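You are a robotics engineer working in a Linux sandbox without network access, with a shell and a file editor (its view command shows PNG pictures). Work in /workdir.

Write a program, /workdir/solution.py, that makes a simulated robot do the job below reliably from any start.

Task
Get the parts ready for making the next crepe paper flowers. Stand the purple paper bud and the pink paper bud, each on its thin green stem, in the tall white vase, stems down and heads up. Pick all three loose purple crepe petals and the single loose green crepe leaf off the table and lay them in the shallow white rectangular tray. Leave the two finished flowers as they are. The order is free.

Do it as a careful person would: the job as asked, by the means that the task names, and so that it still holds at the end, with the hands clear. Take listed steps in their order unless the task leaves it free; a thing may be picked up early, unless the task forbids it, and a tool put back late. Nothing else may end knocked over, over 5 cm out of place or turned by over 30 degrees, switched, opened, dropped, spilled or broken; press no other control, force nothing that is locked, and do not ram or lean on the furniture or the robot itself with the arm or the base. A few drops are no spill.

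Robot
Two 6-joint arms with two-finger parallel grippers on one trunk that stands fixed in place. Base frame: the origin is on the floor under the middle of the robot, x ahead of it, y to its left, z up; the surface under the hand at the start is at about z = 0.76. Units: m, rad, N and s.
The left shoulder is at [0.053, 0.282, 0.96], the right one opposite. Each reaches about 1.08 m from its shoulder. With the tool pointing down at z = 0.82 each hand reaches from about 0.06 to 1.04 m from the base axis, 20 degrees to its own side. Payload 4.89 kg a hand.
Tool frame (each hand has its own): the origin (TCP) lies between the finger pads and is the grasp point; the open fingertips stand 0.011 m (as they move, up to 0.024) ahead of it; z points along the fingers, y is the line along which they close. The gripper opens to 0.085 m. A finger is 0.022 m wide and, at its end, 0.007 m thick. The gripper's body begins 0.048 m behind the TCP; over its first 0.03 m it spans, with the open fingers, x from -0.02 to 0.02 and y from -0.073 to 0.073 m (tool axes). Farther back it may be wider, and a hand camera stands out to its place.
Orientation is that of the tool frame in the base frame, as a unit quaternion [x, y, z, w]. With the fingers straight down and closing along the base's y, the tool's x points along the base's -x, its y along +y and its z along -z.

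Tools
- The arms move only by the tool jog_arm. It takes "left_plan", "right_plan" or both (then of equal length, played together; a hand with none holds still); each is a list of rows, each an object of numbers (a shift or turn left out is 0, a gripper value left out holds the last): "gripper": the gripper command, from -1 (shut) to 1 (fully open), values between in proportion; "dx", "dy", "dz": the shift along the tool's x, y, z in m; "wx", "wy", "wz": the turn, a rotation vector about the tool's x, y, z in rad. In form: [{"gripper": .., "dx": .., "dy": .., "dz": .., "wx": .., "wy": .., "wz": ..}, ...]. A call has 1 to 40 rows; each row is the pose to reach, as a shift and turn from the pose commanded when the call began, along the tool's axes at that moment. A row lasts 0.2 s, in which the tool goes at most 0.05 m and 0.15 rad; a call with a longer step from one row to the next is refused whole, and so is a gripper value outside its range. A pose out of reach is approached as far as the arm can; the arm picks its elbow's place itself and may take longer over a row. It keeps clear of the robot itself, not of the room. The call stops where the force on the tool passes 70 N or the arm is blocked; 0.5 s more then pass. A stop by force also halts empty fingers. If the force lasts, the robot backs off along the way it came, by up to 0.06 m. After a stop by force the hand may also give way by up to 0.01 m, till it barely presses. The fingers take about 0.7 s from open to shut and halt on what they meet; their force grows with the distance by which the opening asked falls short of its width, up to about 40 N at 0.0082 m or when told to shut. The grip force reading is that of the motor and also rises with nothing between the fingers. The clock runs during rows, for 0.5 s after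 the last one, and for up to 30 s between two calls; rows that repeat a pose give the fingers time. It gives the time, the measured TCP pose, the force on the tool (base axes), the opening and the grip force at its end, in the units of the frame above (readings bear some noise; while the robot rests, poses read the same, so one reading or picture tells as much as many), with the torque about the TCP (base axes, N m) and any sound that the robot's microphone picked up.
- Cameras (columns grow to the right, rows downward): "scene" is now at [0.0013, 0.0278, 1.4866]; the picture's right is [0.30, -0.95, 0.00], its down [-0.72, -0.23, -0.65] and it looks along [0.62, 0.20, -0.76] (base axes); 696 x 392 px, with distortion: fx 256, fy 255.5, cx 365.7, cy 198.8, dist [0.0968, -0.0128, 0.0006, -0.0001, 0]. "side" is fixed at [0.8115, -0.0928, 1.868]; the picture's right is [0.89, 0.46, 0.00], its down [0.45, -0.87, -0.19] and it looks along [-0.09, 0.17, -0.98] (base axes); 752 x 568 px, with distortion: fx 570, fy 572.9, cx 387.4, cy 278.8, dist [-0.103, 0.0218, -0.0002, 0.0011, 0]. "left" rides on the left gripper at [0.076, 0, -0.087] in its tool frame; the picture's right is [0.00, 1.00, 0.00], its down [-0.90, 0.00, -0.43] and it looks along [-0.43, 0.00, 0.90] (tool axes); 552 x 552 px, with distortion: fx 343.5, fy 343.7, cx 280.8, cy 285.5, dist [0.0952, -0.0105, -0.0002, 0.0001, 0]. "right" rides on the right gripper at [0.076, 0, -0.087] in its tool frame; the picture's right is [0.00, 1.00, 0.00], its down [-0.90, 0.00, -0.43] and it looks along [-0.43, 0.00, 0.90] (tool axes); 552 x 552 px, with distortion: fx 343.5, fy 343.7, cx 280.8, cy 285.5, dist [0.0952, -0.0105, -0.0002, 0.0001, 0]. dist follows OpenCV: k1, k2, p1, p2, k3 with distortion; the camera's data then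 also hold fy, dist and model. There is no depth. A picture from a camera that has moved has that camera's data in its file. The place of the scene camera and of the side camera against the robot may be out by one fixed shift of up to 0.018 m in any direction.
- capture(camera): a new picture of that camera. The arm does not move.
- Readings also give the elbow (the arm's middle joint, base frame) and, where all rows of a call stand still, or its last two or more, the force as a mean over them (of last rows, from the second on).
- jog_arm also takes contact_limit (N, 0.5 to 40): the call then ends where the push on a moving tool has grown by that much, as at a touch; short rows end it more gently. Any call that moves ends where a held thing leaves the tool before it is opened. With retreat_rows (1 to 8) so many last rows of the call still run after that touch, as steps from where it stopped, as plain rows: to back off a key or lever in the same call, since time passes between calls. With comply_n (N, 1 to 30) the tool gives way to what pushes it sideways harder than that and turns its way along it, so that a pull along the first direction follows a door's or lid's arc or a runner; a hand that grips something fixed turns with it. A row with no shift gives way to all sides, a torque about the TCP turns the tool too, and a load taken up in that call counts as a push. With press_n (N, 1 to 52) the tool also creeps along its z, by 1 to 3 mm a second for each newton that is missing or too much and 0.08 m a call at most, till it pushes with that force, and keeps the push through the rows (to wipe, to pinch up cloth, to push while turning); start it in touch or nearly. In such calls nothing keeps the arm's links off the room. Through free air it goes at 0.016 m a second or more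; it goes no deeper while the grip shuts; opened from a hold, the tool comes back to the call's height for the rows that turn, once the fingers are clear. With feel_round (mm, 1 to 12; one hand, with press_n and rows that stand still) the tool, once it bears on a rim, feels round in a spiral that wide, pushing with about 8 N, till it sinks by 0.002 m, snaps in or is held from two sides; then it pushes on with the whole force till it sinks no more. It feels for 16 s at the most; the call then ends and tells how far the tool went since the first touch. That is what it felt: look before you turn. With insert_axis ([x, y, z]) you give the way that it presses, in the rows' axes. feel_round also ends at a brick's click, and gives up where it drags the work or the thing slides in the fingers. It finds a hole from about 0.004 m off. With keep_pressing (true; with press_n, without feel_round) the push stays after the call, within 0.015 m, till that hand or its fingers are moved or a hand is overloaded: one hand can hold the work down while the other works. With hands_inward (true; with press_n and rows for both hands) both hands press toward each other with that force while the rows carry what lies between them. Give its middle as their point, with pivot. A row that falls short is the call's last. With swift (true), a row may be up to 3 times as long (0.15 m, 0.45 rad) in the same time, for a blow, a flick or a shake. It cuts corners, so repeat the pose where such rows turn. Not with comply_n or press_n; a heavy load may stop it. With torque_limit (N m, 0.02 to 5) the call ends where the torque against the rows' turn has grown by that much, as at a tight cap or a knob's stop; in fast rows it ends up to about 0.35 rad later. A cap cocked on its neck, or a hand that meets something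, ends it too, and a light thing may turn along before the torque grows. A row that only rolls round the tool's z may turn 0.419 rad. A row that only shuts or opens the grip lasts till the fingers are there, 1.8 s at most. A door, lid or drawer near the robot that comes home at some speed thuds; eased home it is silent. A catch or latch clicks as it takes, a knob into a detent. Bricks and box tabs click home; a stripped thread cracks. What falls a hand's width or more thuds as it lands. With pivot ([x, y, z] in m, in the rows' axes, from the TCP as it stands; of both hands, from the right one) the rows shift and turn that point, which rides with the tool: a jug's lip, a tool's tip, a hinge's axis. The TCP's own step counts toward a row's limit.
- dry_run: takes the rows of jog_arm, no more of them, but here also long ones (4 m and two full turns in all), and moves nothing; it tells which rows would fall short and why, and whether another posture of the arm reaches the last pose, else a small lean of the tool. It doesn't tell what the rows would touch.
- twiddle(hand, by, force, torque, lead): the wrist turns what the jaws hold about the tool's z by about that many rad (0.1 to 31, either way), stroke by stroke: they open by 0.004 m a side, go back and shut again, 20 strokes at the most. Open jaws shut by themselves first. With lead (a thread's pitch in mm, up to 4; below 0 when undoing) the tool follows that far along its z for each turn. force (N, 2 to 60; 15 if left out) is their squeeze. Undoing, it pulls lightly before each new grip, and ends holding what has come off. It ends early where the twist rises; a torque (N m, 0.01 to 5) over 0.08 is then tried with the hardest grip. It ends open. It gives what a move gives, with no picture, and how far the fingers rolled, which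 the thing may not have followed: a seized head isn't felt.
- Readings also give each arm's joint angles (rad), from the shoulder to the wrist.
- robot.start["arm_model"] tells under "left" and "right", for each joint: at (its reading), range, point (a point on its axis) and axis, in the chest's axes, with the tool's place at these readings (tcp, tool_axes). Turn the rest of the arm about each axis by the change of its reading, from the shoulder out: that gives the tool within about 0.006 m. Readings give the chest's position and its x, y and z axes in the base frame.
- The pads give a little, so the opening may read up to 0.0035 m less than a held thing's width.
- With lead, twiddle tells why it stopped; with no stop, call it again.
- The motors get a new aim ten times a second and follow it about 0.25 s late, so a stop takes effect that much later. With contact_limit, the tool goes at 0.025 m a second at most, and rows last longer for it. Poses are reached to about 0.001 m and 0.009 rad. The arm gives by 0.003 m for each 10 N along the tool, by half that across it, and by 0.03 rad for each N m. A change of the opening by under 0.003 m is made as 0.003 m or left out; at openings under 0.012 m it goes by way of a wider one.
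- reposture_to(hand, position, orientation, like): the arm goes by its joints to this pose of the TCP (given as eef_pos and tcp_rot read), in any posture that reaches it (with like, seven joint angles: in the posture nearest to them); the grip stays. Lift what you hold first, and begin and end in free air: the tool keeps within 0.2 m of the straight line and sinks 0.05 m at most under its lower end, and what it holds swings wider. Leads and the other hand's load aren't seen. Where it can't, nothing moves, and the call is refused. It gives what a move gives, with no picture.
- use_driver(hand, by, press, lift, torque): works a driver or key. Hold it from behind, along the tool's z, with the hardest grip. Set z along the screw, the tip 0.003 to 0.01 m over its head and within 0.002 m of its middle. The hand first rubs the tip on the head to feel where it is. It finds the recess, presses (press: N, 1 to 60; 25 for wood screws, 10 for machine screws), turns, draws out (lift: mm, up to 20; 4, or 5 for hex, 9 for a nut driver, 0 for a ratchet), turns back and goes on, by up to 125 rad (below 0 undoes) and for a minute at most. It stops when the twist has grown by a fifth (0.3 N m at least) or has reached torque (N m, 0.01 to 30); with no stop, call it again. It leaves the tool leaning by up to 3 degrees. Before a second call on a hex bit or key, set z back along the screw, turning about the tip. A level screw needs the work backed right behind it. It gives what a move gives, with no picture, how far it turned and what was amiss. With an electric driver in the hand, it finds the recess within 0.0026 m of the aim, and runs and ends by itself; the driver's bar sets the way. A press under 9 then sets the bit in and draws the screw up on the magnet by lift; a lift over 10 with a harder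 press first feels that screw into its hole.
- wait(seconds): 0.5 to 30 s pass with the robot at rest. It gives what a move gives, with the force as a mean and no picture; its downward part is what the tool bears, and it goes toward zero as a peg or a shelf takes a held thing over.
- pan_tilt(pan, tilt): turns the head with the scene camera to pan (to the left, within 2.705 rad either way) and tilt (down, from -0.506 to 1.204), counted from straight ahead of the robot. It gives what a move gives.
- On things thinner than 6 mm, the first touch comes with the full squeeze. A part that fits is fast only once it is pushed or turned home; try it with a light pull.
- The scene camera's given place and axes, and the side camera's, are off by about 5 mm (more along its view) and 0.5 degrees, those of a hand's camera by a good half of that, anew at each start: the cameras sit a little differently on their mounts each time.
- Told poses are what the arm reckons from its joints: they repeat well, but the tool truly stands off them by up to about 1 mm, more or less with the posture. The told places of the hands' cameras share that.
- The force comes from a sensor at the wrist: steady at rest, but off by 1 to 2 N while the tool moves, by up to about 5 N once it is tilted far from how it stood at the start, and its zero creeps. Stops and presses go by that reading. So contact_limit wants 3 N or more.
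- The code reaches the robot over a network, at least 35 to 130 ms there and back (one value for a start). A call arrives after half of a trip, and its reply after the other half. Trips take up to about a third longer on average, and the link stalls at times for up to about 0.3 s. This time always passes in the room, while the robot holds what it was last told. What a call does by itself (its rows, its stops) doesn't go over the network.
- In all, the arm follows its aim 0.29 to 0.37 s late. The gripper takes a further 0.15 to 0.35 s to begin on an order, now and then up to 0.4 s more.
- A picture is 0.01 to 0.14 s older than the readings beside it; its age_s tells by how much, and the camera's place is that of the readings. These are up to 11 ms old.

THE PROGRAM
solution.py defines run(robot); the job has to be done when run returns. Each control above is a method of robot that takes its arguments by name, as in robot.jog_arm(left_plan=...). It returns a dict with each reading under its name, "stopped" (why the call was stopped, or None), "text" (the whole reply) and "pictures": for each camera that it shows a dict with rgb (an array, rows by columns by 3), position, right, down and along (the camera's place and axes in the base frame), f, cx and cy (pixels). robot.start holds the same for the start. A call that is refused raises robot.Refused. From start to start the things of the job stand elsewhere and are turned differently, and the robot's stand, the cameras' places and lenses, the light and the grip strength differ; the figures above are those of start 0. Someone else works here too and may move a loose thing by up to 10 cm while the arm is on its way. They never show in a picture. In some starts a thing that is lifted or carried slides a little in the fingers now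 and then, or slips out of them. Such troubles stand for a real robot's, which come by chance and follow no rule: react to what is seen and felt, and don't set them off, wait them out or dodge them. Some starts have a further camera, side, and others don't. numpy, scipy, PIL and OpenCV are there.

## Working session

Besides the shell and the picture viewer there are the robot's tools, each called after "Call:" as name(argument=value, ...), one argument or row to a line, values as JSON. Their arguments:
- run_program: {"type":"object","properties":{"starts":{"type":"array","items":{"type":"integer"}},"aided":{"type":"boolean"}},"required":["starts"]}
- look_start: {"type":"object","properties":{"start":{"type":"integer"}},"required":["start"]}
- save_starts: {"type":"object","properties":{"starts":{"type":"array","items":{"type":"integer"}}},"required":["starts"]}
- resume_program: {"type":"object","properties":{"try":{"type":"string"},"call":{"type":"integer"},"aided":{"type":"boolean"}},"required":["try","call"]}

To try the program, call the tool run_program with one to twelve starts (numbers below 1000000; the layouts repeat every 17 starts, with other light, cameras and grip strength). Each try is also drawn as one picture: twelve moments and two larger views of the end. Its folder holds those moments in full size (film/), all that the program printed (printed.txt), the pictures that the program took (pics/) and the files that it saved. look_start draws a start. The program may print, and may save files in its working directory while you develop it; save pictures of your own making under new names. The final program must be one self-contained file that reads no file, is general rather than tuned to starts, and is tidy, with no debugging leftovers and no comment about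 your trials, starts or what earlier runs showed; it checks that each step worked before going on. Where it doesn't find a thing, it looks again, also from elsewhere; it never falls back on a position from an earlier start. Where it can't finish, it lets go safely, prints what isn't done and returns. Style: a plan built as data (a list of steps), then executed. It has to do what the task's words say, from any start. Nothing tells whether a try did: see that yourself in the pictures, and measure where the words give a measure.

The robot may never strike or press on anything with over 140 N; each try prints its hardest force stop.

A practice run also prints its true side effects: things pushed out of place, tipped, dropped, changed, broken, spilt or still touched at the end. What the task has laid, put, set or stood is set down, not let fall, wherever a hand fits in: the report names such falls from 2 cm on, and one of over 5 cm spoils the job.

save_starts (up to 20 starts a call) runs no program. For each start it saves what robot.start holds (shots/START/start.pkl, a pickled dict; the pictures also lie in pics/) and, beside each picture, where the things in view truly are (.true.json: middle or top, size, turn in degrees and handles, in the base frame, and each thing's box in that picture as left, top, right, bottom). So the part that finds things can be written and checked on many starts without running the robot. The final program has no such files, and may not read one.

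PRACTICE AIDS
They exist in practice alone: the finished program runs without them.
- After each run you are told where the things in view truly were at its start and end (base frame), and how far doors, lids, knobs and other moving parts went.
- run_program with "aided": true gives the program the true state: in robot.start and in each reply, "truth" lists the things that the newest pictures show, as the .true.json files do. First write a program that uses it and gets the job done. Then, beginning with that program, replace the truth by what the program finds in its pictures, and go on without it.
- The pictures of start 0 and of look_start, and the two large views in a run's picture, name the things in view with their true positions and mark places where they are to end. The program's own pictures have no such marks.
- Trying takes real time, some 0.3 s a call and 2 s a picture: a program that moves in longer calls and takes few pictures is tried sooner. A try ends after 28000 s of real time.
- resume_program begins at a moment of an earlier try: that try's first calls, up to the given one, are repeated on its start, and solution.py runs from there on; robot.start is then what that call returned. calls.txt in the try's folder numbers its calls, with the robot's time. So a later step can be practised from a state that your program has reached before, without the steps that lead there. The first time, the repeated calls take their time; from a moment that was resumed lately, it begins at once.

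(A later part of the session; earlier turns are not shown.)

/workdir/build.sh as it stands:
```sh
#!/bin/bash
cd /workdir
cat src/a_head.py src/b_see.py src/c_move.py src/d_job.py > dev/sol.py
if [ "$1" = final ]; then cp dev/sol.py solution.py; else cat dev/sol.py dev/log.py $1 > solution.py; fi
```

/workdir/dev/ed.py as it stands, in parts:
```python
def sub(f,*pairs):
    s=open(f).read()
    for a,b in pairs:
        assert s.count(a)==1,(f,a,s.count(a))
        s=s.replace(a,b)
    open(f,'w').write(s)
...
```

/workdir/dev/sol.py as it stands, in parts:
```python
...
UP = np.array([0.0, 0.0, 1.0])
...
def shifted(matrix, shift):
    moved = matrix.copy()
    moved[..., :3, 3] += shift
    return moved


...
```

```bash
cd /workdir && cat src/d_job.py
```

```text
# ---------------------------------------------------------------- choosing grasps

def on_table(point, x, z, opening):
    """The tool pose whose fingertips just touch the table, with the fingers' line through a point."""
    tool = pose(point, x, z)
    tips = grid([-FINGER_HALF, FINGER_HALF], either_way(opening / 2 + FINGER_THICKNESS), [finger_reach(opening)])
    return backed_off(tool, (placed(tool, tips)[:, 2].min() - TABLE) / tool[2, 2])


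def around(piece):
    """The opening with which the fingers come down beside a piece."""
    return piece.width + 0.014


def plan_squeeze(rig, hand, piece, clutter, need=0.004):
    """The pose in which upright fingers stand at both edges of a piece; None if there is no room."""
    turns = np.array(list(product(either_way(0, 0.15), (0, np.pi))))
    poses = np.array([on_table(piece.middle, turned(piece.axis, UP, turn), -UP, around(piece))
                      for turn in turns.sum(axis=1)])
    room = rig.room_to_approach(hand, poses, around(piece), clutter)
    k = cheapest(5 * np.abs(turns[:, 0]) + 0.1 * rig.twist(hand, poses), room, need)
    return None if k is None else poses[k]


def plan_slide(rig, hand, piece, clutter):
    """Where the fingertips bear on a piece, and the shift that takes it to where it can be squeezed."""
    across = np.cross(UP, piece.axis)
    spots = [(0, 0)] + [(0, v) for v in either_way(0.22 * piece.width)] + [(u, 0) for u in either_way(0.22 * piece.length)]
    choices = np.array([(*spot, turn, lean) for spot, turn, lean in product(spots, compass(12), either_way(0, 0.2, 0.4))])
    poses = []
    for u, v, turn, lean in choices:
        x = turned(piece.axis, UP, turn)
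        spot = piece.middle + u * piece.axis + v * across + np.sign(lean) * FINGER_HALF * x
        poses.append(on_table(spot, x, np.tan(lean) * x - UP, FINGERS_TOGETHER))
    poses = np.array(poses)
    costs = 15 * norm(choices[:, :2]) + 1.5 * np.abs(choices[:, 3]) + 0.1 * rig.twist(hand, poses)
    at_start = rig.room_to_approach(hand, poses, FINGERS_TOGETHER, clutter)
    edge_room = lambda shift: clutter.room(balls(piece.outline + shift, 0.004))
    for far in (0.04, 0.06, 0.08, 0.11):
        options = []
        for shift in far * heading(compass(16)):
            moved = piece._replace(middle=piece.middle + shift)
            rubs = max(np.mean(edge_room(part * shift) < 0) for part in (0.33, 0.66, 1))
            if rubs > np.mean(edge_room(0) < 0) or plan_squeeze(rig, hand, moved, clutter, 0.014) is None:
                continue
            room = np.min([at_start, rig.room(hand, shifted(poses, shift / 2), FINGERS_TOGETHER, clutter, alone=True),
                           rig.room_to_approach(hand, shifted(poses, shift), FINGERS_TOGETHER, clutter)], axis=0)
            k = cheapest(costs, room, 0.002)
            if k is not None:
                options.append((costs[k] - 60 * min(room[k], 0.014) - 10 * min(edge_room(shift).min(), 0.05), k, shift))
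        if options:
            _, k, shift = min(options, key=lambda option: option[0])
            return poses[k], shift
    raise Failed("there is no room to take the piece or to slide it clear")


def plan_laying(rig, hand, tray, count):
    """The pose in which the held piece rests in the tray, beside so many others of its kind."""
    kind, slid = rig.loads[hand]
    paper = PAPERS[kind]
    spot = tray.middle + paper.shifts[count % len(paper.shifts)] * heading(tray.yaw)
    leans = np.vstack([np.zeros(3), 0.22 * heading(compass(4))])
    poses, costs = [], []
    for (rank, turn), flip, lean in product(enumerate(paper.turns), (0, np.pi), leans):
        axis = heading(tray.yaw + turn + flip)
        poses.append(shifted(on_table(spot - slid * axis, axis, lean - UP, rig.opening(hand)), (TRAY_FLOOR + 0.004) * UP))
        costs.append(0.5 * abs(np.sin(turn) - np.sin(paper.turns[0])) + 0.05 * rank + 6 * norm(lean))
    poses = np.array(poses)
    turning = angle_between(poses[:, :3, 0], rig.pose(hand)[:3, 0])
    room = rig.room_to_approach(hand, poses, paper.width + 0.006)
    k = cheapest(np.array(costs) + 0.1 * rig.twist(hand, poses) + 0.2 * turning, room, 0.005)
    if k is None:
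        raise Failed("there is no room for the hand at the tray")
    return poses[k]


def plan_way_in(rig, hand, hover):
    """The pose beside the tray from which a piece is carried in, so low that it cannot fall far."""
    starts = shifted(np.repeat(hover[None], 12, axis=0), 0.15 * heading(compass(12)))
    room = np.min([rig.room(hand, poses) for poses in (starts, backed_off(starts, APPROACH), (starts + hover) / 2)], axis=0)
    k = cheapest(10 * span(origin(starts) - origin(rig.pose(hand))), room, 0.012)
    return hover if k is None else starts[k]


def plan_stem_grasp(rig, hand, bud, clutter):
    """The pose in which the fingertips stand on the table astride a stem, the camera toward its end."""
    choices = np.array(list(product((0.118, 0.1, 0.08, 0.06), either_way(0, 0.09, 0.18, 0.27, 0.36), either_way(0, 0.25))))
    axis = unit(level(bud.axis))
    poses = np.array([on_table(on_bud(bud, along), -axis, turned(np.tan(pitch) * axis - UP, axis, roll), AROUND_STEM)
                      for along, roll, pitch in choices])
    room = rig.room_to_approach(hand, poses, AROUND_STEM, clutter)
    k = cheapest(np.abs(choices - choices[0]) @ [10, 4, 5], room, 0.004)
    return None if k is None else poses[k]


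def grip_at(along, pitch, depth):
    """A bud in the tool frame, held at this point of its stem by fingers that slant toward the stem's end."""
    axis = -np.array([np.cos(pitch), 0.0, np.sin(pitch)])
    return Bud(depth * UP - along * axis, axis)


LOW_GRIP, HIGH_GRIP = grip_at(0.11, 0.0, 0.012), grip_at(0.17, np.pi / 4, 0.016)


def held_at(grip):
    """How far from the end of its stem a bud passes between the fingers."""
    return -grip.end[0] / grip.axis[0]


def holding(grip, bud, facing):
    """The tool pose that holds a bud so, with the fingers pointing this way round its stem."""
    return pose(bud.end, facing, bud.axis) @ np.linalg.inv(pose(grip.end, UP, grip.axis))


def grip_seen(tool, bud):
    """A bud in the frame of the tool that holds it, midway between the fingers."""
    end, axis = bud_in(np.linalg.inv(tool), bud)
    return Bud(end * [1, 0, 1], unit(axis * [1, 0, 1]))


def plan_handover(rig, giver, new_grip):
    """The pose in which one hand offers its bud upright, and the way that the other hand faces to take it."""
    taker, grip = OTHER[giver], rig.loads[giver].grip
    places = grid([0.62, 0.55, 0.69], either_way(0, 0.08, 0.16), TABLE + np.array([0.29, 0.25, 0.34]))
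    facings = {hand: heading(-SIDE[hand] * 0.96) for hand in HANDS}
    offers = holding(grip, Bud(places, UP), facings[giver])
    takes = holding(new_grip, Bud(places, UP), facings[taker])
    room = np.min([rig.room(hand, backed_off(poses, back), WIDE, slack=0.05, alone=True)
                   for hand, poses in ((giver, offers), (taker, takes)) for back in (0, 0.13)], axis=0)
    nearest = np.minimum(span(places - rig.scene.vase), span(places - rig.scene.tray.middle))
    k = cheapest(2 * norm(places - places[0]) - 5 * np.minimum(nearest, 0.18), room, 0.02)
    if k is None:
        raise Failed("there is no room to pass the bud from hand to hand")
    return offers[k], facings[taker]


def sunk_in_vase(grip, vase, facing, side):
    """The bud leaning a little to one side, as deep in the vase as the fingers' room in the mouth allows."""
    axis = unit(UP + 0.04 * facing + 0.07 * side * np.cross(UP, facing))
    mouth = vase + VASE_HEIGHT * UP
    depths, aheads = grid(VASE_HEIGHT - VASE_FLOOR - np.arange(0.002, 0.12, 0.002), np.arange(0, 0.009, 0.001)).T
    ends = mouth + np.outer(aheads, facing) - np.outer(depths, axis)
    rim = placed(np.linalg.inv(holding(grip, Bud(ends, axis), facing)), mouth + VASE_MOUTH * heading(compass(72)))
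    rim[..., :2] = np.abs(rim[..., :2])
    room = norm(np.maximum(rim - [FINGER_HALF, OFF_STEM / 2 + FINGER_THICKNESS, FINGER_REACH], 0)).min(axis=1)
    return Bud(ends[np.argmax(depths + 10 * np.minimum(room, 0.0045) + 0.1 * np.minimum(room, 0.01))], axis)


def over_vase(bud, depth):
    """A bud that stands in the vase, drawn out along its stem till its end is so far below the rim."""
    return Bud(on_bud(bud, (TABLE + VASE_HEIGHT - depth - bud.end[2]) / bud.axis[2]), bud.axis)


def plan_insertion(rig, hand, grip):
    """The way to face and the side to lean to, away from a bud that is in the vase already; None if out of reach."""
    scene, options = rig.scene, []
    straight = bearing(scene.vase - rig.arms[hand].base)
    for turn, side in product(either_way(0, 0.25, 0.5, 0.75, 1.0), (1, -1)):
        facing = heading(straight + turn)
        bud = sunk_in_vase(grip, scene.vase, facing, side)
        low, high = holding(grip, bud, facing), holding(grip, over_vase(bud, -0.025), facing)
        stand_off = shifted(high, -0.14 * facing)
        links, reached = rig.arms[hand].links(np.array([low, backed_off(low, APPROACH), high, stand_off]))
        if not reached.all() or scene.room(links).min() < 0.02:
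            continue
        own = np.vstack([hand_balls(OFF_STEM), load_balls(Load("purple bud", grip))])
        own = np.vstack([balls_in(tool, own) for tool in (low, shifted(low, 0.04 * UP))])
        gap = min([np.min(norm(own[:, :3] - scene.vase - head) - own[:, 3]) - HEAD_RADIUS
                   for head in scene.heads.values()] + [0.008])
        options.append((abs(turn + 0.3 * SIDE[hand]) - 80 * gap, facing, side))
    return min(options, key=lambda option: option[0])[1:] if options else None


# ---------------------------------------------------------------- the job

class Job:
    """The steps of the plan. Each looks before it acts, checks what it did, and raises Failed if that is amiss."""

    def __init__(self, robot):
        self.scene = Scene()
        self.rig = Rig(robot, self.scene)
        self.laid, self.covered = Counter(), Counter()
        self.troubles = []
        self.surveyed = False

    # Finding things

    def survey(self, wanted=None):
        """Look over the table, and from further places till the vase, the tray and a wanted thing are found."""
        scene, rig = self.scene, self.rig
        pictures = [rig.look_down(hand, np.array([[x, y, TABLE]]), 0.55) for hand, x, y in SURVEY]
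        scene.read(pictures)
        for hand, x, y in SEARCH:
            if scene.vase is not None and scene.tray is not None and (wanted is None or scene.loose[wanted]):
                break
            rig.park(OTHER[hand])
            pictures.append(rig.look_down(hand, np.array([[x, y, TABLE]]), 0.48))
            scene.read(pictures)
        if scene.vase is None or scene.tray is None:
            raise Failed("the vase and the tray are not both to be seen")
        self.surveyed = True

    def true_up_camera(self, hand):
        """Find how far a camera sits off its told place: the tray seems to shift when the hand turns round."""
        if self.scene.tray is None:
            self.survey()
        self.surveyed = False
        self.rig.park(OTHER[hand])
        middles, axes = [], []
        for roll in (-1.5, 1.5):
            self.look_at_tray(hand, 0.36, [roll])
            middles.append(self.scene.tray.middle[:2])
            axes.append(self.rig.pose(hand)[:2, :2])
        error = np.linalg.solve(axes[0] - axes[1], middles[1] - middles[0])
        if norm(error) > 0.013:
            raise Failed("the tray did not stay in its place")
        self.rig.camera_errors[hand][:2] += error

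    def next_loose(self, kind):
        if not (self.surveyed and self.scene.loose[kind]):
            self.survey(kind)
        if not self.scene.loose[kind]:
            raise Missing(f"no loose {kind} is to be seen")
        loose = self.scene.loose[kind]
        thing = loose.pop(int(np.argmin([self.tries_at(thing) for thing in loose])))
        self.troubles.append(middle_of(thing))
        return thing

    def tries_at(self, thing):
        return sum(span(place - middle_of(thing)) < 0.03 for place in self.troubles)

    def find_again(self, picture, kind, thing, within):
        near = [found for found in find_loose(picture, kind)
                if span(middle_of(found) - middle_of(thing)) < within and not self.scene.is_laid(found)]
        return min(near, key=lambda found: span(middle_of(found) - middle_of(thing)), default=None)

    def look_closer(self, hand, kind, thing):
        """A loose thing as it lies now, and what is round it."""
        targets = outline_of(thing)[::len(outline_of(thing)) // 8]
        picture = self.rig.look_down(hand, targets, 0.38, either_way(0, 1.2, 2.2))
        self.scene.follow_vase(picture)
        thing = self.find_again(picture, kind, thing, MOVED_AT_MOST)
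        if thing is None:
            raise Failed(f"the {kind} is no longer where it was")
        own = thing.outline if kind in PAPERS else outline_of(thing)[:, None] + 0.005 * heading(compass(4))
        return thing, Clutter(picture, self.scene.tray, own.reshape(-1, 3))

    def land(self, hand, tool):
        """Bring the fingertips down on the table."""
        self.rig.move(hand, backed_off(tool, 0.016))
        below = backed_off(tool, -0.008)
        if self.rig.feel(hand, below) > 0.0125 and self.rig.feel(hand, below) > 0.016:
            raise Failed("the fingers met something above the table")

    def lift(self, hand):
        self.rig.move(hand, backed_off(self.rig.pose(hand), APPROACH), pace=0.02)

    # Petals and the leaf

    def lay_in_tray(self, kind):
        piece = self.next_loose(kind)
        hands = sorted(HANDS, key=lambda hand: span(piece.middle - self.rig.arms[hand].base))
        hand = hands[int(self.tries_at(piece) % 3 == 0)]
        self.rig.park(OTHER[hand])
        self.take_piece(hand, kind, piece)
        self.lay_piece(hand, kind)
        self.check_tray(hand, kind)

    def take_piece(self, hand, kind, piece):
        rig = self.rig
        for _ in range(LOOKS):
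            piece, clutter = self.look_closer(hand, kind, piece)
            tool, slide = plan_squeeze(rig, hand, piece, clutter), None
            if tool is None:
                tool, slide = plan_slide(rig, hand, piece, clutter)
            rig.travel(hand, backed_off(tool, APPROACH), around(piece))
            closer = self.find_again(rig.see(hand), kind, piece, 0.012)
            if closer is None:
                continue
            tool = shifted(tool, closer.middle - piece.middle)
            if slide is None:
                return self.squeeze(hand, kind, tool, ARCH * closer.width)
            self.slide(hand, tool, slide)
            piece = piece._replace(middle=piece.middle + slide, outline=piece.outline + slide)
        raise Failed(f"the {kind} does not come to lie where it can be taken")

    def slide(self, hand, tool, shift):
        self.rig.set_jaws(hand, FINGERS_TOGETHER)
        self.land(hand, tool)
        start = self.rig.pose(hand)
        self.rig.move(hand, shifted(start, shift), pace=0.01, press_n=LIGHT_TOUCH, insert_axis=(-start[2, :3]).tolist())
        self.lift(hand)

    def squeeze(self, hand, kind, tool, opening):
        self.land(hand, tool)
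        self.rig.set_jaws(hand, opening, stages=5, press_n=LIGHT_TOUCH)
        self.rig.loads[hand] = Load(kind, 0.0)
        self.lift(hand)
        self.check_piece(hand, self.rig.see(hand))

    def check_piece(self, hand, picture):
        kind = self.rig.loads[hand].kind
        slid = find_held_piece(picture, kind, self.rig.pose(hand))
        if slid is None:
            raise Failed(f"the {kind} is not between the fingers")
        self.rig.loads[hand] = Load(kind, slid)

    def look_at_tray(self, hand, distance=0.42, rolls=(0.0,)):
        picture = self.rig.look_down(hand, tray_rim(self.scene.tray)[0][::4], distance, rolls)
        tray = find_tray([picture], self.scene.tray.middle)
        if tray is None:
            raise Failed("the tray is no longer where it was")
        self.keep_tray(tray)
        self.scene.follow_vase(picture)
        return picture

    def keep_tray(self, tray):
        """Take a new place for the tray, with its ends told apart as before."""
        self.scene.tray = tray._replace(yaw=tray.yaw + np.pi * round((self.scene.tray.yaw - tray.yaw) / np.pi))

    def lay_piece(self, hand, kind):
        rig, scene = self.rig, self.scene
        tool = plan_laying(rig, hand, scene.tray, self.laid[kind])
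        for _ in range(LOOKS):
            rig.travel(hand, plan_way_in(rig, hand, backed_off(tool, HOVER)))
            self.check_piece(hand, rig.see(hand))
            stopped = rig.follow(hand, between(rig.pose(hand), backed_off(tool, HOVER), 0.025))
            picture = rig.see(hand)
            if stopped and find_held_piece(picture, kind, rig.pose(hand)) is None:
                rig.loads[hand] = None
                return self.lift(hand)
            tray = find_tray([picture], scene.tray.middle)
            if tray is None:
                self.look_at_tray(hand)
            else:
                self.keep_tray(tray)
            aimed, tool = tool, plan_laying(rig, hand, scene.tray, self.laid[kind])
            if tray is not None and span(origin(tool) - origin(aimed)) < 0.03 and tool[:3, 0] @ aimed[:3, 0] > 0.98:
                return self.set_down(hand, tool, PAPERS[kind].width + 0.006)
        raise Failed("the tray does not stay in view")

    def check_tray(self, hand, kind):
        """More of the tray must be covered in the colour of this kind than before."""
        paper, picture = PAPERS[kind], self.look_at_tray(hand)
        floor = self.scene.tray.middle + grid(steps(0.11, 0.002), steps(0.11, 0.002), [2 * TRAY_FLOOR])
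        covered = picture.sample(picture.masks[paper.colour], floor[in_tray(self.scene.tray, floor)]).sum() * 0.002 ** 2
        if covered < self.covered[kind] + 0.15 * paper.area:
            raise Failed(f"the {kind} is not to be seen in the tray")
        self.covered[kind] = covered
        self.laid[kind] += 1

    def set_down(self, hand, tool, opening):
        """Lower a load till it is down or the hand touches, let go, and draw back."""
        rig = self.rig
        rig.move(hand, backed_off(tool, 0.02))
        if rig.feel(hand, tool) > 0.003:
            rig.move(hand, backed_off(rig.pose(hand), 0.003))
        rig.set_jaws(hand, opening, stages=2)
        rig.loads[hand] = None
        self.lift(hand)

    # Buds

    def stand_in_vase(self, kind):
        rig = self.rig
        bud = self.next_loose(kind)
        hand = min(HANDS, key=lambda hand: max(span(middle_of(bud) - rig.arms[hand].base),
                                               span(self.scene.vase - rig.arms[OTHER[hand]].base)))
        hand = self.take_bud(hand, kind, bud)
        for _ in range(LOOKS):
            hand = self.pass_bud(hand)
            if held_at(rig.loads[hand].grip) > 0.14 and self.insert_bud(hand):
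                return self.check_vase(kind)
        raise Failed(f"the {kind} does not stay in a grip that lets it reach the bottom of the vase")

    def take_bud(self, hand, kind, bud):
        """Pick a bud up by its stem, with this hand if it can. Returns the hand that holds it."""
        rig = self.rig
        for _ in range(LOOKS):
            rig.park(OTHER[hand])
            bud, clutter = self.look_closer(hand, kind, bud)
            tool = plan_stem_grasp(rig, hand, bud, clutter)
            if tool is None:
                hand = OTHER[hand]
                continue
            rig.travel(hand, backed_off(tool, APPROACH), WIDE)
            closer = self.find_again(rig.see(hand), kind, bud, 0.012)
            if closer is None:
                continue
            along = held_at(grip_seen(tool, bud))
            tool = shifted(tool, level(on_bud(closer, along) - on_bud(bud, along)))
            rig.set_jaws(hand, AROUND_STEM)
            self.land(hand, tool)
            rig.set_jaws(hand, 0.0)
            rig.loads[hand] = Load(kind, grip_seen(rig.pose(hand), closer))
            self.check_stem(hand)
            self.lift(hand)
            self.check_stem(hand)
            return hand
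        raise Failed(f"neither hand gets at the stem of the {kind}")

    def holds_stem(self, hand):
        return 1.3 * STEM_RADIUS < self.rig.opening(hand) < 5 * STEM_RADIUS

    def check_stem(self, hand):
        if not self.holds_stem(hand):
            raise Failed(f"the {hand} hand has no stem between its fingers")

    def measure_grip(self, hand, picture):
        """The bud in a hand, as the other hand's camera shows it."""
        self.check_stem(hand)
        kind, tool = self.rig.loads[hand].kind, self.rig.pose(hand)
        for bud in find_buds(picture, kind, origin(tool), tool[:3, 1]):
            grip = grip_seen(tool, bud)
            if norm(np.cross(grip.end - 0.013 * UP, grip.axis)) < 0.03:
                self.rig.loads[hand] = Load(kind, grip)
                return bud_in(tool, grip)
        raise Failed(f"the {kind} is not to be seen in the {hand} hand")

    def pass_bud(self, giver):
        """Pass the bud on: from low on its stem to just below its head, or back. Returns the hand that holds it."""
        rig, taker = self.rig, OTHER[giver]
        rig.park(taker)
        for _ in range(LOOKS):
            kind, grip = rig.loads[giver]
            new_grip = HIGH_GRIP if held_at(grip) < 0.135 else LOW_GRIP
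            offer, facing = plan_handover(rig, giver, new_grip)
            rig.travel(giver, offer)
            rig.travel(taker, backed_off(holding(new_grip, bud_in(offer, grip), facing), 0.13), WIDE)
            bud = self.measure_grip(giver, rig.see(taker))
            take = holding(new_grip, bud, facing)
            if bud.axis[2] > 0.97 and rig.arms[taker].links(take[None])[1][0]:
                break
            rig.park(taker)
        else:
            raise Failed("the bud does not stay upright in the fingers")
        rig.move(taker, backed_off(take, 0.08), 0.035)
        rig.move(taker, backed_off(take, 0.03))
        if rig.feel(taker, take) > 0.005 and rig.feel(taker, take) > 0.005:
            raise Failed("the hands met before the stem was between the fingers")
        rig.set_jaws(taker, 0.0)
        self.check_stem(taker)
        rig.set_jaws(giver, 0.03)
        rig.loads[giver], rig.loads[taker] = None, Load(kind, new_grip)
        rig.move(giver, backed_off(rig.pose(giver), 0.13))
        self.check_stem(taker)
        return taker

    def insert_bud(self, hand):
        """Lower the held bud into the vase and let go. False if it is held too low on its stem for that."""
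        rig, scene, watcher = self.rig, self.scene, OTHER[hand]
        for _ in range(LOOKS):
            rig.park(watcher)
            way = plan_insertion(rig, hand, rig.loads[hand].grip)
            if way is None:
                raise Failed(f"the {hand} hand does not reach over the vase")
            facing, side = way

            def tool_at(depth=None):
                grip = rig.loads[hand].grip
                bud = sunk_in_vase(grip, scene.vase, facing, side)
                return holding(grip, bud if depth is None else over_vase(bud, depth), facing)

            rig.travel(hand, shifted(tool_at(-0.025), -0.14 * facing))
            from_behind = rig.see(hand)
            if not self.vase_stays([from_behind]):
                continue
            rig.move(hand, tool_at(-0.025))
            turns = bearing(facing) - SIDE[watcher] * np.array([1.5, 1.35, 1.2, 1.05, 0.9, 1.7, 1.9])
            sights = unit(np.vstack([heading(turns) - slope * UP for slope in (0.7, 0.5, 0.95)]))
            head = on_bud(bud_in(rig.pose(hand), rig.loads[hand].grip), HEAD_MIDDLE + steps(0.012, 0.012))
            from_aside = rig.look(watcher, np.vstack([head, scene.vase + 0.1 * UP]), sights, 0.5, either_way(0, 0.6))
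            self.measure_grip(hand, from_aside)
            if not (self.vase_stays([from_aside]) and self.vase_stays([from_behind, from_aside])):
                continue
            if sunk_in_vase(rig.loads[hand].grip, scene.vase, facing, side).end[2] > TABLE + VASE_FLOOR + 0.017:
                return False
            rig.move(hand, tool_at(-0.015))
            left_to_go = rig.feel(hand, tool_at(0.05))
            bud = self.measure_grip(hand, rig.see(watcher))
            if left_to_go > 0.01 or span(over_vase(bud, 0.0).end - scene.vase) > VASE_MOUTH:
                rig.move(hand, tool_at(-0.025))
                continue
            rig.move(hand, tool_at(0.12), pace=0.015)
            if rig.feel(hand, tool_at()) > 0.008:
                rig.feel(hand, tool_at())
            self.check_stem(hand)
            rig.set_jaws(hand, OFF_STEM)
            rig.loads[hand] = None
            self.lift(hand)
            rig.set_jaws(hand, WIDE)
            return True
        raise Failed("the stem does not find the mouth of the vase")

    def vase_stays(self, pictures):
        """Find the vase in new pictures. False if it has to be approached anew."""
        before, found = self.scene.vase, find_vase(pictures, self.scene.vase)
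        if found is None:
            return len(pictures) == 1
        self.scene.vase = found
        return span(found - before) < 0.02

    def check_vase(self, kind):
        pictures = [self.rig.see(hand) for hand in HANDS]
        for other in (kind, *self.scene.heads):
            head = find_head(pictures, other, self.scene.vase)
            if head is not None:
                self.scene.heads[other] = head
        if kind not in self.scene.heads:
            raise Failed(f"the head of the {kind} is not to be seen over the vase")

    # Trying, and getting clear after a failure

    def attempt(self, step):
        for _ in range(TRIES_PER_STEP):
            try:
                getattr(self, step.action)(step.thing)
                return True
            except (Failed, self.rig.robot.Refused) as trouble:
                print(f"{step.thing}: {trouble}")
                if isinstance(trouble, Missing):
                    break
                self.surveyed = False
                self.get_clear()
        return False

    def get_clear(self):
        """Set down whatever the hands still hold, and bring them up and away."""
        for action in (self.draw_back, self.put_back, self.rig.park):
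            for hand in sorted(HANDS, key=lambda hand: self.rig.loads[hand] is not None):
                try:
                    action(hand)
                except (Failed, self.rig.robot.Refused) as trouble:
                    print(f"{hand} hand: {trouble}")

    def draw_back(self, hand):
        rig, load = self.rig, self.rig.loads[hand]
        if load and load.kind in BUDS and not self.holds_stem(hand):
            rig.loads[hand] = load = None
        if load is None and rig.opening(hand) < OFF_STEM - 0.002:
            rig.set_jaws(hand, OFF_STEM)
        tool = rig.pose(hand)
        if tool[2, 3] < TABLE + APPROACH or (load is None and rig.room(hand, tool[None])[0] < 0.01):
            self.lift(hand)
        if load and load.kind in PAPERS and find_held_piece(rig.see(hand), load.kind, rig.pose(hand)) is None:
            rig.set_jaws(hand, PAPERS[load.kind].width)
            rig.loads[hand] = None

    def put_back(self, hand):
        """Lay a load on a bare part of the table."""
        rig, load = self.rig, self.rig.loads[hand]
        if load is None:
            return
        rig.park(OTHER[hand])
        middle = np.array([0.64, 0.1 * SIDE[hand], TABLE])
        clutter = Clutter(rig.look_down(hand, middle[None], 0.56), self.scene.tray)
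        choices = grid(steps(0.12, 0.04), steps(0.24, 0.04), compass(8))
        spots, axes = middle + level(choices), heading(choices[:, 2])
        if load.kind in PAPERS:
            poses = pose(spots + (FINGER_REACH + 0.003) * UP, axes, -UP)
        else:
            poses = holding(load.grip, Bud(spots - axes * BUD_LENGTH / 2 + HEAD_RADIUS * UP, axes), -UP)
        room = rig.room_to_approach(hand, poses, WIDE, clutter)
        k = cheapest(3 * span(choices) + 0.2 * rig.twist(hand, poses), room, 0.015)
        if k is None:
            raise Failed(f"there is no bare place for the {load.kind}")
        rig.travel(hand, backed_off(poses[k], APPROACH))
        self.set_down(hand, poses[k], PAPERS[load.kind].width + 0.006 if load.kind in PAPERS else 0.03)

    def left_to_do(self, failed):
        """The steps that do not hold, by a fresh look at the whole table."""
        try:
            self.survey()
        except (Failed, self.rig.robot.Refused) as trouble:
            print(trouble)
            return failed
        counts = Counter(failed) | Counter({step: len(self.scene.loose[step.thing]) for step in PLAN})
        return list(counts.elements())


def run(robot):
    job, to_do = Job(robot), PLAN
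    for step in PREPARATION:
        job.attempt(step)
    for _ in range(ROUNDS):
        to_do = job.left_to_do([step for step in to_do if not job.attempt(step)])
        if not to_do:
            break
    job.get_clear()
    for step in to_do:
        print(f"Not done: {step.action.replace('_', ' ')}: {step.thing}")
    if not to_do:
        print("The petals and the leaf lie in the tray, and both buds stand in the vase.")
```

```bash
cd /workdir && cat dev/x_end.py && cat dev/log.py && cat dev/lg.sh dev/rq.py dev/rp.py dev/ed.py && ls runs | tail -20
```

```text
# ---- experiment: end pinches
def run(robot):
    import random
    robot = _Spy(robot)
    job = Job(robot); rig = job.rig
    job.survey()
    def state(hand, tag, near, kind):
        T = [t for t in robot.capture(camera=hand)['truth'] if t['name'] == 'crepe ' + kind]
        t = min(T, key=lambda t: norm(np.array(t['centre']) - near))
        inv = np.linalg.inv(rig.pose(hand)); c = np.array(t['own_corners'])
        loc = placed(inv, np.array([t['centre']]))[0]
        return f"{tag}#{_N[0]} c{(loc*1000).round().astype(int)} open {t['lies_open']} top {t['top_z']}"
    petals = sorted(job.scene.loose['petal'], key=lambda p: -p.middle[1])[:2]
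    modes = ['a8base', 'a14base', 'a14tip', 'b25base', 'b25tip', 'b32base']
    random.shuffle(modes)
    for kind, piece, mode in zip(['petal', 'petal', 'leaf'], petals + job.scene.loose['leaf'][:1], modes):
        hand = min(HANDS, key=lambda hand: span(piece.middle - rig.arms[hand].base))
        rig.park(OTHER[hand])
        out = [f'{kind} {mode}']
        try:
            piece, clutter = job.look_closer(hand, kind, piece)
            al = (piece.outline - piece.middle) @ piece.axis; ac = (piece.outline - piece.middle) @ np.cross(UP, piece.axis)
            w = [np.ptp(ac[s * al > piece.length / 2 - 0.004]) for s in (1, -1)]
            s = 1 if (w[0] > w[1]) == mode.endswith('base') else -1
            axis = s * piece.axis
            end = at_height(piece.outline[s * al > piece.length / 2 - 0.004].mean(axis=0), TABLE) + 0.0015 * axis
            n = int(''.join(c for c in mode if c.isdigit())) / 1000
            if mode[0] == 'a': spot, x, opening = end - n * axis, axis, 0.05
            else: spot, x, opening = end - (n / 2 - 0.003) * axis, np.cross(UP, axis), n
            poses = np.array([on_table(spot, sg * x, -UP, opening) for sg in (1, -1)])
            tool = poses[cheapest(rig.twist(hand, poses), rig.room_to_approach(hand, poses, opening, clutter), -0.005)]
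            rig.travel(hand, backed_off(tool, APPROACH), opening)
            closer = job.find_again(rig.see(hand), kind, piece, 0.012)
            if closer is not None: tool = shifted(tool, closer.middle - piece.middle)
            job.land(hand, tool)
            rig.set_jaws(hand, 0.0, stages=2, press_n=4)
            out.append(f"w {np.round(w,3)} F {rig.reading[hand+'_contact_force'][2]} gap {rig.opening(hand)}")
            low = rig.pose(hand)
            try:
                job.lift(hand); high = rig.pose(hand)
                out.append(state(hand, 'lifted', origin(high), kind))
                rig.move(hand, shifted(high, 0.1 * UP), pace=0.04); rig.move(hand, high, pace=0.04)
                out.append(state(hand, 'shaken', origin(high), kind))
                job.set_down(hand, shifted(low, 0.006 * UP), 0.03)
            except Failed as e:
                out.append(str(e)[:120]); job.lift(hand)
            rig.look_down(hand, piece.middle[None], 0.3)
            out.append(state(hand, 'laid', origin(low), kind))
        except (Failed, TypeError, IndexError, ValueError) as e: out.append(repr(e))
        print(' | '.join(out))


# ---- dev logging
import functools, time, traceback
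np.set_printoptions(precision=4, suppress=True, linewidth=200)
_LOG = []
_N = [0]
def _log(*a):
    if not _LOG: _LOG.append(open('log.txt', 'w'))
    print(*a, file=_LOG[0], flush=True)
def _short(v):
    if isinstance(v, Piece): return f'Piece({v.middle[:2]},{np.degrees(bearing(v.axis)):.0f}deg,{v.length*1000:.0f}x{v.width*1000:.0f})'
    if isinstance(v, Bud): return f'Bud({v.end},{v.axis})'
    if isinstance(v, np.ndarray) and v.shape == (4, 4): return f'Pose({v[:3,3]},x{v[:3,0].round(2)},z{v[:3,2].round(2)})'
    if isinstance(v, (tuple, list)) and not isinstance(v, Tray): return '[' + ', '.join(_short(x) for x in v[:6]) + ']'
    if isinstance(v, (Picture, Clutter, Rig, Job, Scene)): return '.'
    if isinstance(v, np.ndarray) and v.size > 9: return f'arr{v.shape}'
    return str(v)
def _wrap(f, name, pre):
    @functools.wraps(f)
    def g(*a, **k):
        if pre: _log('>>', name, _short(a))
        t = time.process_time()
        r = f(*a, **k)
        if not pre or r is not None: _log('  =', name, _short(r), '(%.1fs)' % (time.process_time() - t))
        return r
    return g
for _n in ('plan_squeeze_', 'plan_slide', 'plan_laying', 'plan_stem_grasp', 'plan_handover', 'plan_insertion', 'find_vase', 'find_tray', 'find_head', 'find_held_piece', 'plan_x'):
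    if _n in globals(): globals()[_n] = _wrap(globals()[_n], _n, False)
for _n, _f in list(vars(Job).items()):
    if callable(_f) and not _n.startswith('_') and _n not in ('holds_stem', 'check_stem', 'keep_tray', 'tries_at', 'find_again'): setattr(Job, _n, _wrap(_f, _n, True))
class _Spy:
    def __init__(s, r): s.r = r; s.start = r.start; s.Refused = r.Refused
    def __getattr__(s, name):
        def call(**k):
            _N[0] += 1
            try: r = getattr(s.r, name)(**k)
            except s.Refused as e: _log('   REFUSED', e); raise
            if name == 'capture':
                _log('   #%d capture' % _N[0], k['camera'])
                for t in r.get('truth', []): _log('        truth', t['name'], t['centre'], {q: t[q] for q in ('yaw', 'tilt', 'lies_open', 'foot_top_z') if q in t})
            else:
                for h in HANDS:
                    if h + '_plan' in k: _log('   #%d' % _N[0], h, len(k[h + '_plan']), 'rows', {q: v for q, v in k.items() if 'plan' not in q and q != 'insert_axis'} or '', 't', r['t'], r[h + '_eef_pos'], 'gap', r[h + '_finger_gap'], 'F', r[h + '_contact_force'], (r['stopped'] or '')[:150])
            if 'sound' in r and r['sound']: _log('      sound', r['sound'])
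            return r
        return call
_run = run
class _Abort(Exception): pass
_F = [0]
_gc = Job.get_clear
def _get_clear(self):
    import sys
    e = sys.exc_info()[1]
    if e is not None:
        _log('!! FAILED', repr(e)); _F[0] += 1
        if _F[0] > _MAXF: raise _Abort()
    _gc(self)
Job.get_clear = _get_clear
_MAXF = 5
_tu = Job.true_up_camera
def _true_up(self, hand):
    _tu(self, hand); _log('  camera error', hand, self.rig.camera_errors[hand])
Job.true_up_camera = _true_up
_ct = Job.check_tray
def _check_tray(self, hand, kind):
    _ct(self, hand, kind); _log('  covered', {k: round(v / PAPERS[k].area, 2) for k, v in self.covered.items()})
Job.check_tray = _check_tray
def run(robot):
    try: _run(_Spy(robot))
    except _Abort: print('ABORT')
#!/bin/bash
# lg.sh RUN from to : compact log between call numbers
awk -v a=$2 -v b=$3 '{ if (match($0,/^   #[0-9]+/)) n=substr($0,5,RLENGTH-4)+0; if (n>=a && n<=b) print }' /workdir/runs/$1/log.txt | grep -v -E "${4:-truth|find_tray|find_vase None}" | sed -e 's/; the commanded pose.*//' -e 's/the force on the tool changed by as much as was asked/touch/' | cut -c1-210
"""rq.py cols scale RUN:call,call ... -> montage"""
import sys,cv2
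sys.path[:0]=['/workdir','/workdir/dev']
import rp
from mont import mont
ims=[]; sc=float(sys.argv[2])
for a in sys.argv[3:]:
    r,cs=a.split(':'); F=rp.files('/workdir/runs/'+r)
    for c in cs.split(','):
        c=int(c)
        while c not in F: c-=1
        i=cv2.resize(cv2.imread(F[c][0]),None,fx=sc,fy=sc,interpolation=cv2.INTER_AREA)
        cv2.putText(i,f'{r} #{c}',(3,14),0,0.5,(0,255,255),1); ims.append(i)
cv2.imwrite('/tmp/m.png',mont(ims,int(sys.argv[1])))
"""rp.py RUN cols scale calls... -> montage of the pictures of those logged calls"""
import sys,glob,re,os,cv2,numpy as np
sys.path[:0]=['/workdir','/workdir/dev']
from vis import load
def rundir(r):
    return r if os.path.isdir(r) else glob.glob('/workdir/runs/'+r+'*')[0]
def files(r):
    d=rundir(r)
    fs=sorted((f for f in glob.glob(d+'/pics/*.png') if '/000_' not in f),key=lambda f:int(os.path.basename(f).split('_')[0]))
    out={};gap={'left':.085,'right':.085};k=0
    for l in open(d+'/log.txt'):
        m=re.match(r'\s+#(\d+) (left|right) .* gap ([\d.]+)',l)
        if m: gap[m[2]]=float(m[3])
        m=re.match(r'\s+#(\d+) capture (\w+)',l)
        if m and k<len(fs): out[int(m[1])]=(fs[k],gap[m[2]]); k+=1
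    return out
def picture(S,r,c):
    f,g=files(r)[c]; d=load(f); p=S.Picture(d,g,np.zeros((0,4))); p.rgb=d['rgb']; return p
if __name__=='__main__':
    from mont import mont
    F=files(sys.argv[1]); sc=float(sys.argv[3]); ims=[]
    for c in sys.argv[4:]:
        i=cv2.resize(cv2.imread(F[int(c)][0]),None,fx=sc,fy=sc,interpolation=cv2.INTER_AREA)
        cv2.putText(i,c+' '+os.path.basename(F[int(c)][0])[:-4],(3,14),0,0.5,(0,255,255),1); ims.append(i)
    cv2.imwrite('/tmp/m.png',mont(ims,int(sys.argv[2])))
def sub(f,*pairs):
    s=open(f).read()
    for a,b in pairs:
        assert s.count(a)==1,(f,a,s.count(a))
        s=s.replace(a,b)
    open(f,'w').write(s)
def cut(f,a,b,new):
    s=open(f).read(); i=s.index(a); j=s.index(b,i) if b else len(s)
    open(f,'w').write(s[:i]+new+s[j:])
012_start1
012_start18
012_start3
012_start4
012_start5
012_start6
012_start7
012_start8
013_start1
013_start10
013_start13
013_start2
013_start3
013_start9
014_start0
014_start11
014_start12
014_start2
014_start5
014_start7
```

```bash
cd /workdir && for d in runs/014*; do echo == $d; cat $d/printed.txt | head -30; done; ls runs/014*/ | head -40
```

```text
== runs/014_start0
petal b32base | w [0.007 0.014] F 4.2 gap 0.0 | lifted#18 c[  0  31 127] open 1.0 top 0.763 | shaken#21 c[ -1  30 128] open 1.0 top 0.763 | laid#28 c[ 26  -1 208] open 1.0 top 0.763
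petal b25tip | w [0.013 0.007] F 3.5 gap 0.0 | lifted#37 c[ -1 -24 127] open 1.0 top 0.763 | shaken#40 c[ -1 -24 127] open 1.0 top 0.763 | laid#47 c[ 16   2 206] open 1.0 top 0.763
leaf a14tip | w [0.006 0.01 ] F 2.8 gap 0.0015 | lifted#57 c[64 -2 18] open 0.76 top 0.885 | shaken#60 c[65 -2 18] open 0.76 top 0.884 | laid#67 c[ 28  -1 205] open 0.96 top 0.774
== runs/014_start11
petal a14base | w [0.007 0.013] F 2.7 gap 0.0016 | lifted#18 c[-28   1   9] open 0.31 top 0.887 | shaken#21 c[-28   1   9] open 0.34 top 0.888 | laid#28 c[ 28   6 195] open 0.5 top 0.784
petal a14tip | w [0.013 0.007] F 5.1 gap 0.002 | lifted#39 c[28  2  7] open 0.49 top 0.901 | shaken#42 c[28  1  7] open 0.47 top 0.902 | laid#51 c[ 28   1 202] open 0.8 top 0.777
leaf b25base | w [0.006 0.01 ] F 1.9 gap 0.0 | lifted#61 c[  1 -64 127] open 1.0 top 0.764 | shaken#64 c[  0 -65 127] open 1.0 top 0.764 | laid#72 c[ 34  -3 208] open 1.0 top 0.766
== runs/014_start12
petal b32base | w [0.007 0.012] F 3.9 gap 0.0 | lifted#18 c[  0  30 128] open 1.0 top 0.763 | shaken#21 c[ -1  30 128] open 1.0 top 0.763 | laid#28 c[ 26  -1 209] open 1.0 top 0.763
petal b25tip | w [0.013 0.007] F 3.1 gap 0.0 | lifted#40 c[ -1 -27 126] open 1.0 top 0.763 | shaken#43 c[ -1 -27 127] open 1.0 top 0.763 | laid#52 c[ 20  -5 207] open 1.0 top 0.763
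leaf b25base | w [0.006 0.01 ] F 3.3 gap 0.0 | lifted#62 c[  1 -63 127] open 1.0 top 0.766 | shaken#65 c[  0 -63 127] open 1.0 top 0.766 | laid#73 c[ 32   4 210] open 1.0 top 0.766
== runs/014_start2
petal a14tip | w [0.007 0.014] F 3.1 gap 0.0021 | lifted#18 c[33  6 14] open 0.64 top 0.886 | shaken#21 c[32  7 14] open 0.67 top 0.886 | laid#28 c[ 33   5 201] open 0.79 top 0.779
petal b25base | w [0.014 0.007] F 3.3 gap 0.001 | lifted#39 c[ -2 -32 128] open 1.0 top 0.763 | shaken#42 c[ -1 -32 128] open 1.0 top 0.763 | laid#51 c[ 26   1 207] open 1.0 top 0.763
leaf b25tip | w [0.006 0.012] F 5.4 gap 0.001 | lifted#62 c[ -1  63 127] open 1.0 top 0.766 | shaken#65 c[ -1  64 127] open 1.0 top 0.766 | laid#74 c[ 14   0 205] open 1.0 top 0.766
== runs/014_start5
petal a8base | w [0.007 0.014] F 5.2 gap 0.0015 | lifted#19 c[-35   0   5] open 0.4 top 0.907 | shaken#22 c[-36   1   5] open 0.39 top 0.907 | laid#29 c[ 21   6 195] open 0.62 top 0.783
petal b25tip | w [0.014 0.007] F 3.1 gap 0.0015 | lifted#40 c[  2 -31  26] open 1.0 top 0.871 | shaken#43 c[  2 -30  27] open 1.0 top 0.871 | laid#52 c[ 27   7 208] open 1.0 top 0.768
leaf b32base | w [0.006 0.011] F 3.4 gap 0.0 | lifted#65 c[  1 -52 128] open 1.0 top 0.766 | shaken#68 c[  1 -53 128] open 1.0 top 0.766 | laid#77 c[ 39   6 210] open 1.0 top 0.766
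== runs/014_start7
petal b25tip | w [0.007 0.013] F 4.1 gap 0.0016 | lifted#18 c[ -1 -27 128] open 1.0 top 0.763 | shaken#21 c[ -1 -27 128] open 1.0 top 0.763 | laid#28 c[ 18   1 207] open 1.0 top 0.763
petal a8base | w [0.014 0.006] F 3.3 gap 0.002 | lifted#37 c[-35   0   7] open 0.39 top 0.904 | shaken#40 c[-35   1   7] open 0.4 top 0.903 | laid#48 c[ 26   6 195] open 0.59 top 0.783
leaf a14tip | w [0.006 0.01 ] F 5.1 gap 0.0016 | lifted#60 c[65 -2  6] open 1.0 top 0.908 | shaken#63 c[65 -2  5] open 1.0 top 0.908 | laid#72 c[ 29  -2 204] open 1.0 top 0.777
runs/014_start0/:
calls.txt
film
film.png
log.txt
pics
printed.txt
solution.py

runs/014_start11/:
calls.txt
film
film.png
log.txt
pics
printed.txt
solution.py

runs/014_start12/:
calls.txt
film
film.png
log.txt
pics
printed.txt
solution.py

runs/014_start2/:
calls.txt
film
film.png
log.txt
pics
printed.txt
solution.py

runs/014_start5/:
calls.txt
film
film.png
```

```bash
cd /workdir && python - <<'E'
import sys; sys.path.insert(0,'dev')
from ed import sub
import shutil; shutil.copy('dev/x_end.py','dev/x_tip.py')
sub('dev/x_tip.py',("""    modes = ['a8base', 'a14base', 'a14tip', 'b25base', 'b25tip', 'b32base']
    random.shuffle(modes)
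""","""    modes = ['a0tip', 'a3tip', 'a6tip', 'a9tip']
    random.shuffle(modes)
    modes = modes[:2] + [random.choice(['a6tip', 'a10tip', 'a14tip', 'a20tip'])]
"""),("end - n * axis, axis, 0.05","end - n * axis, axis, 0.04"),
("for sg in (1, -1)])","for sg in (-1,)])"),("shifted(low, 0.006 * UP), 0.03)","shifted(low, 0.006 * UP), 0.02)"))
E
./build.sh dev/x_tip.py
```

```text
(no output)
```

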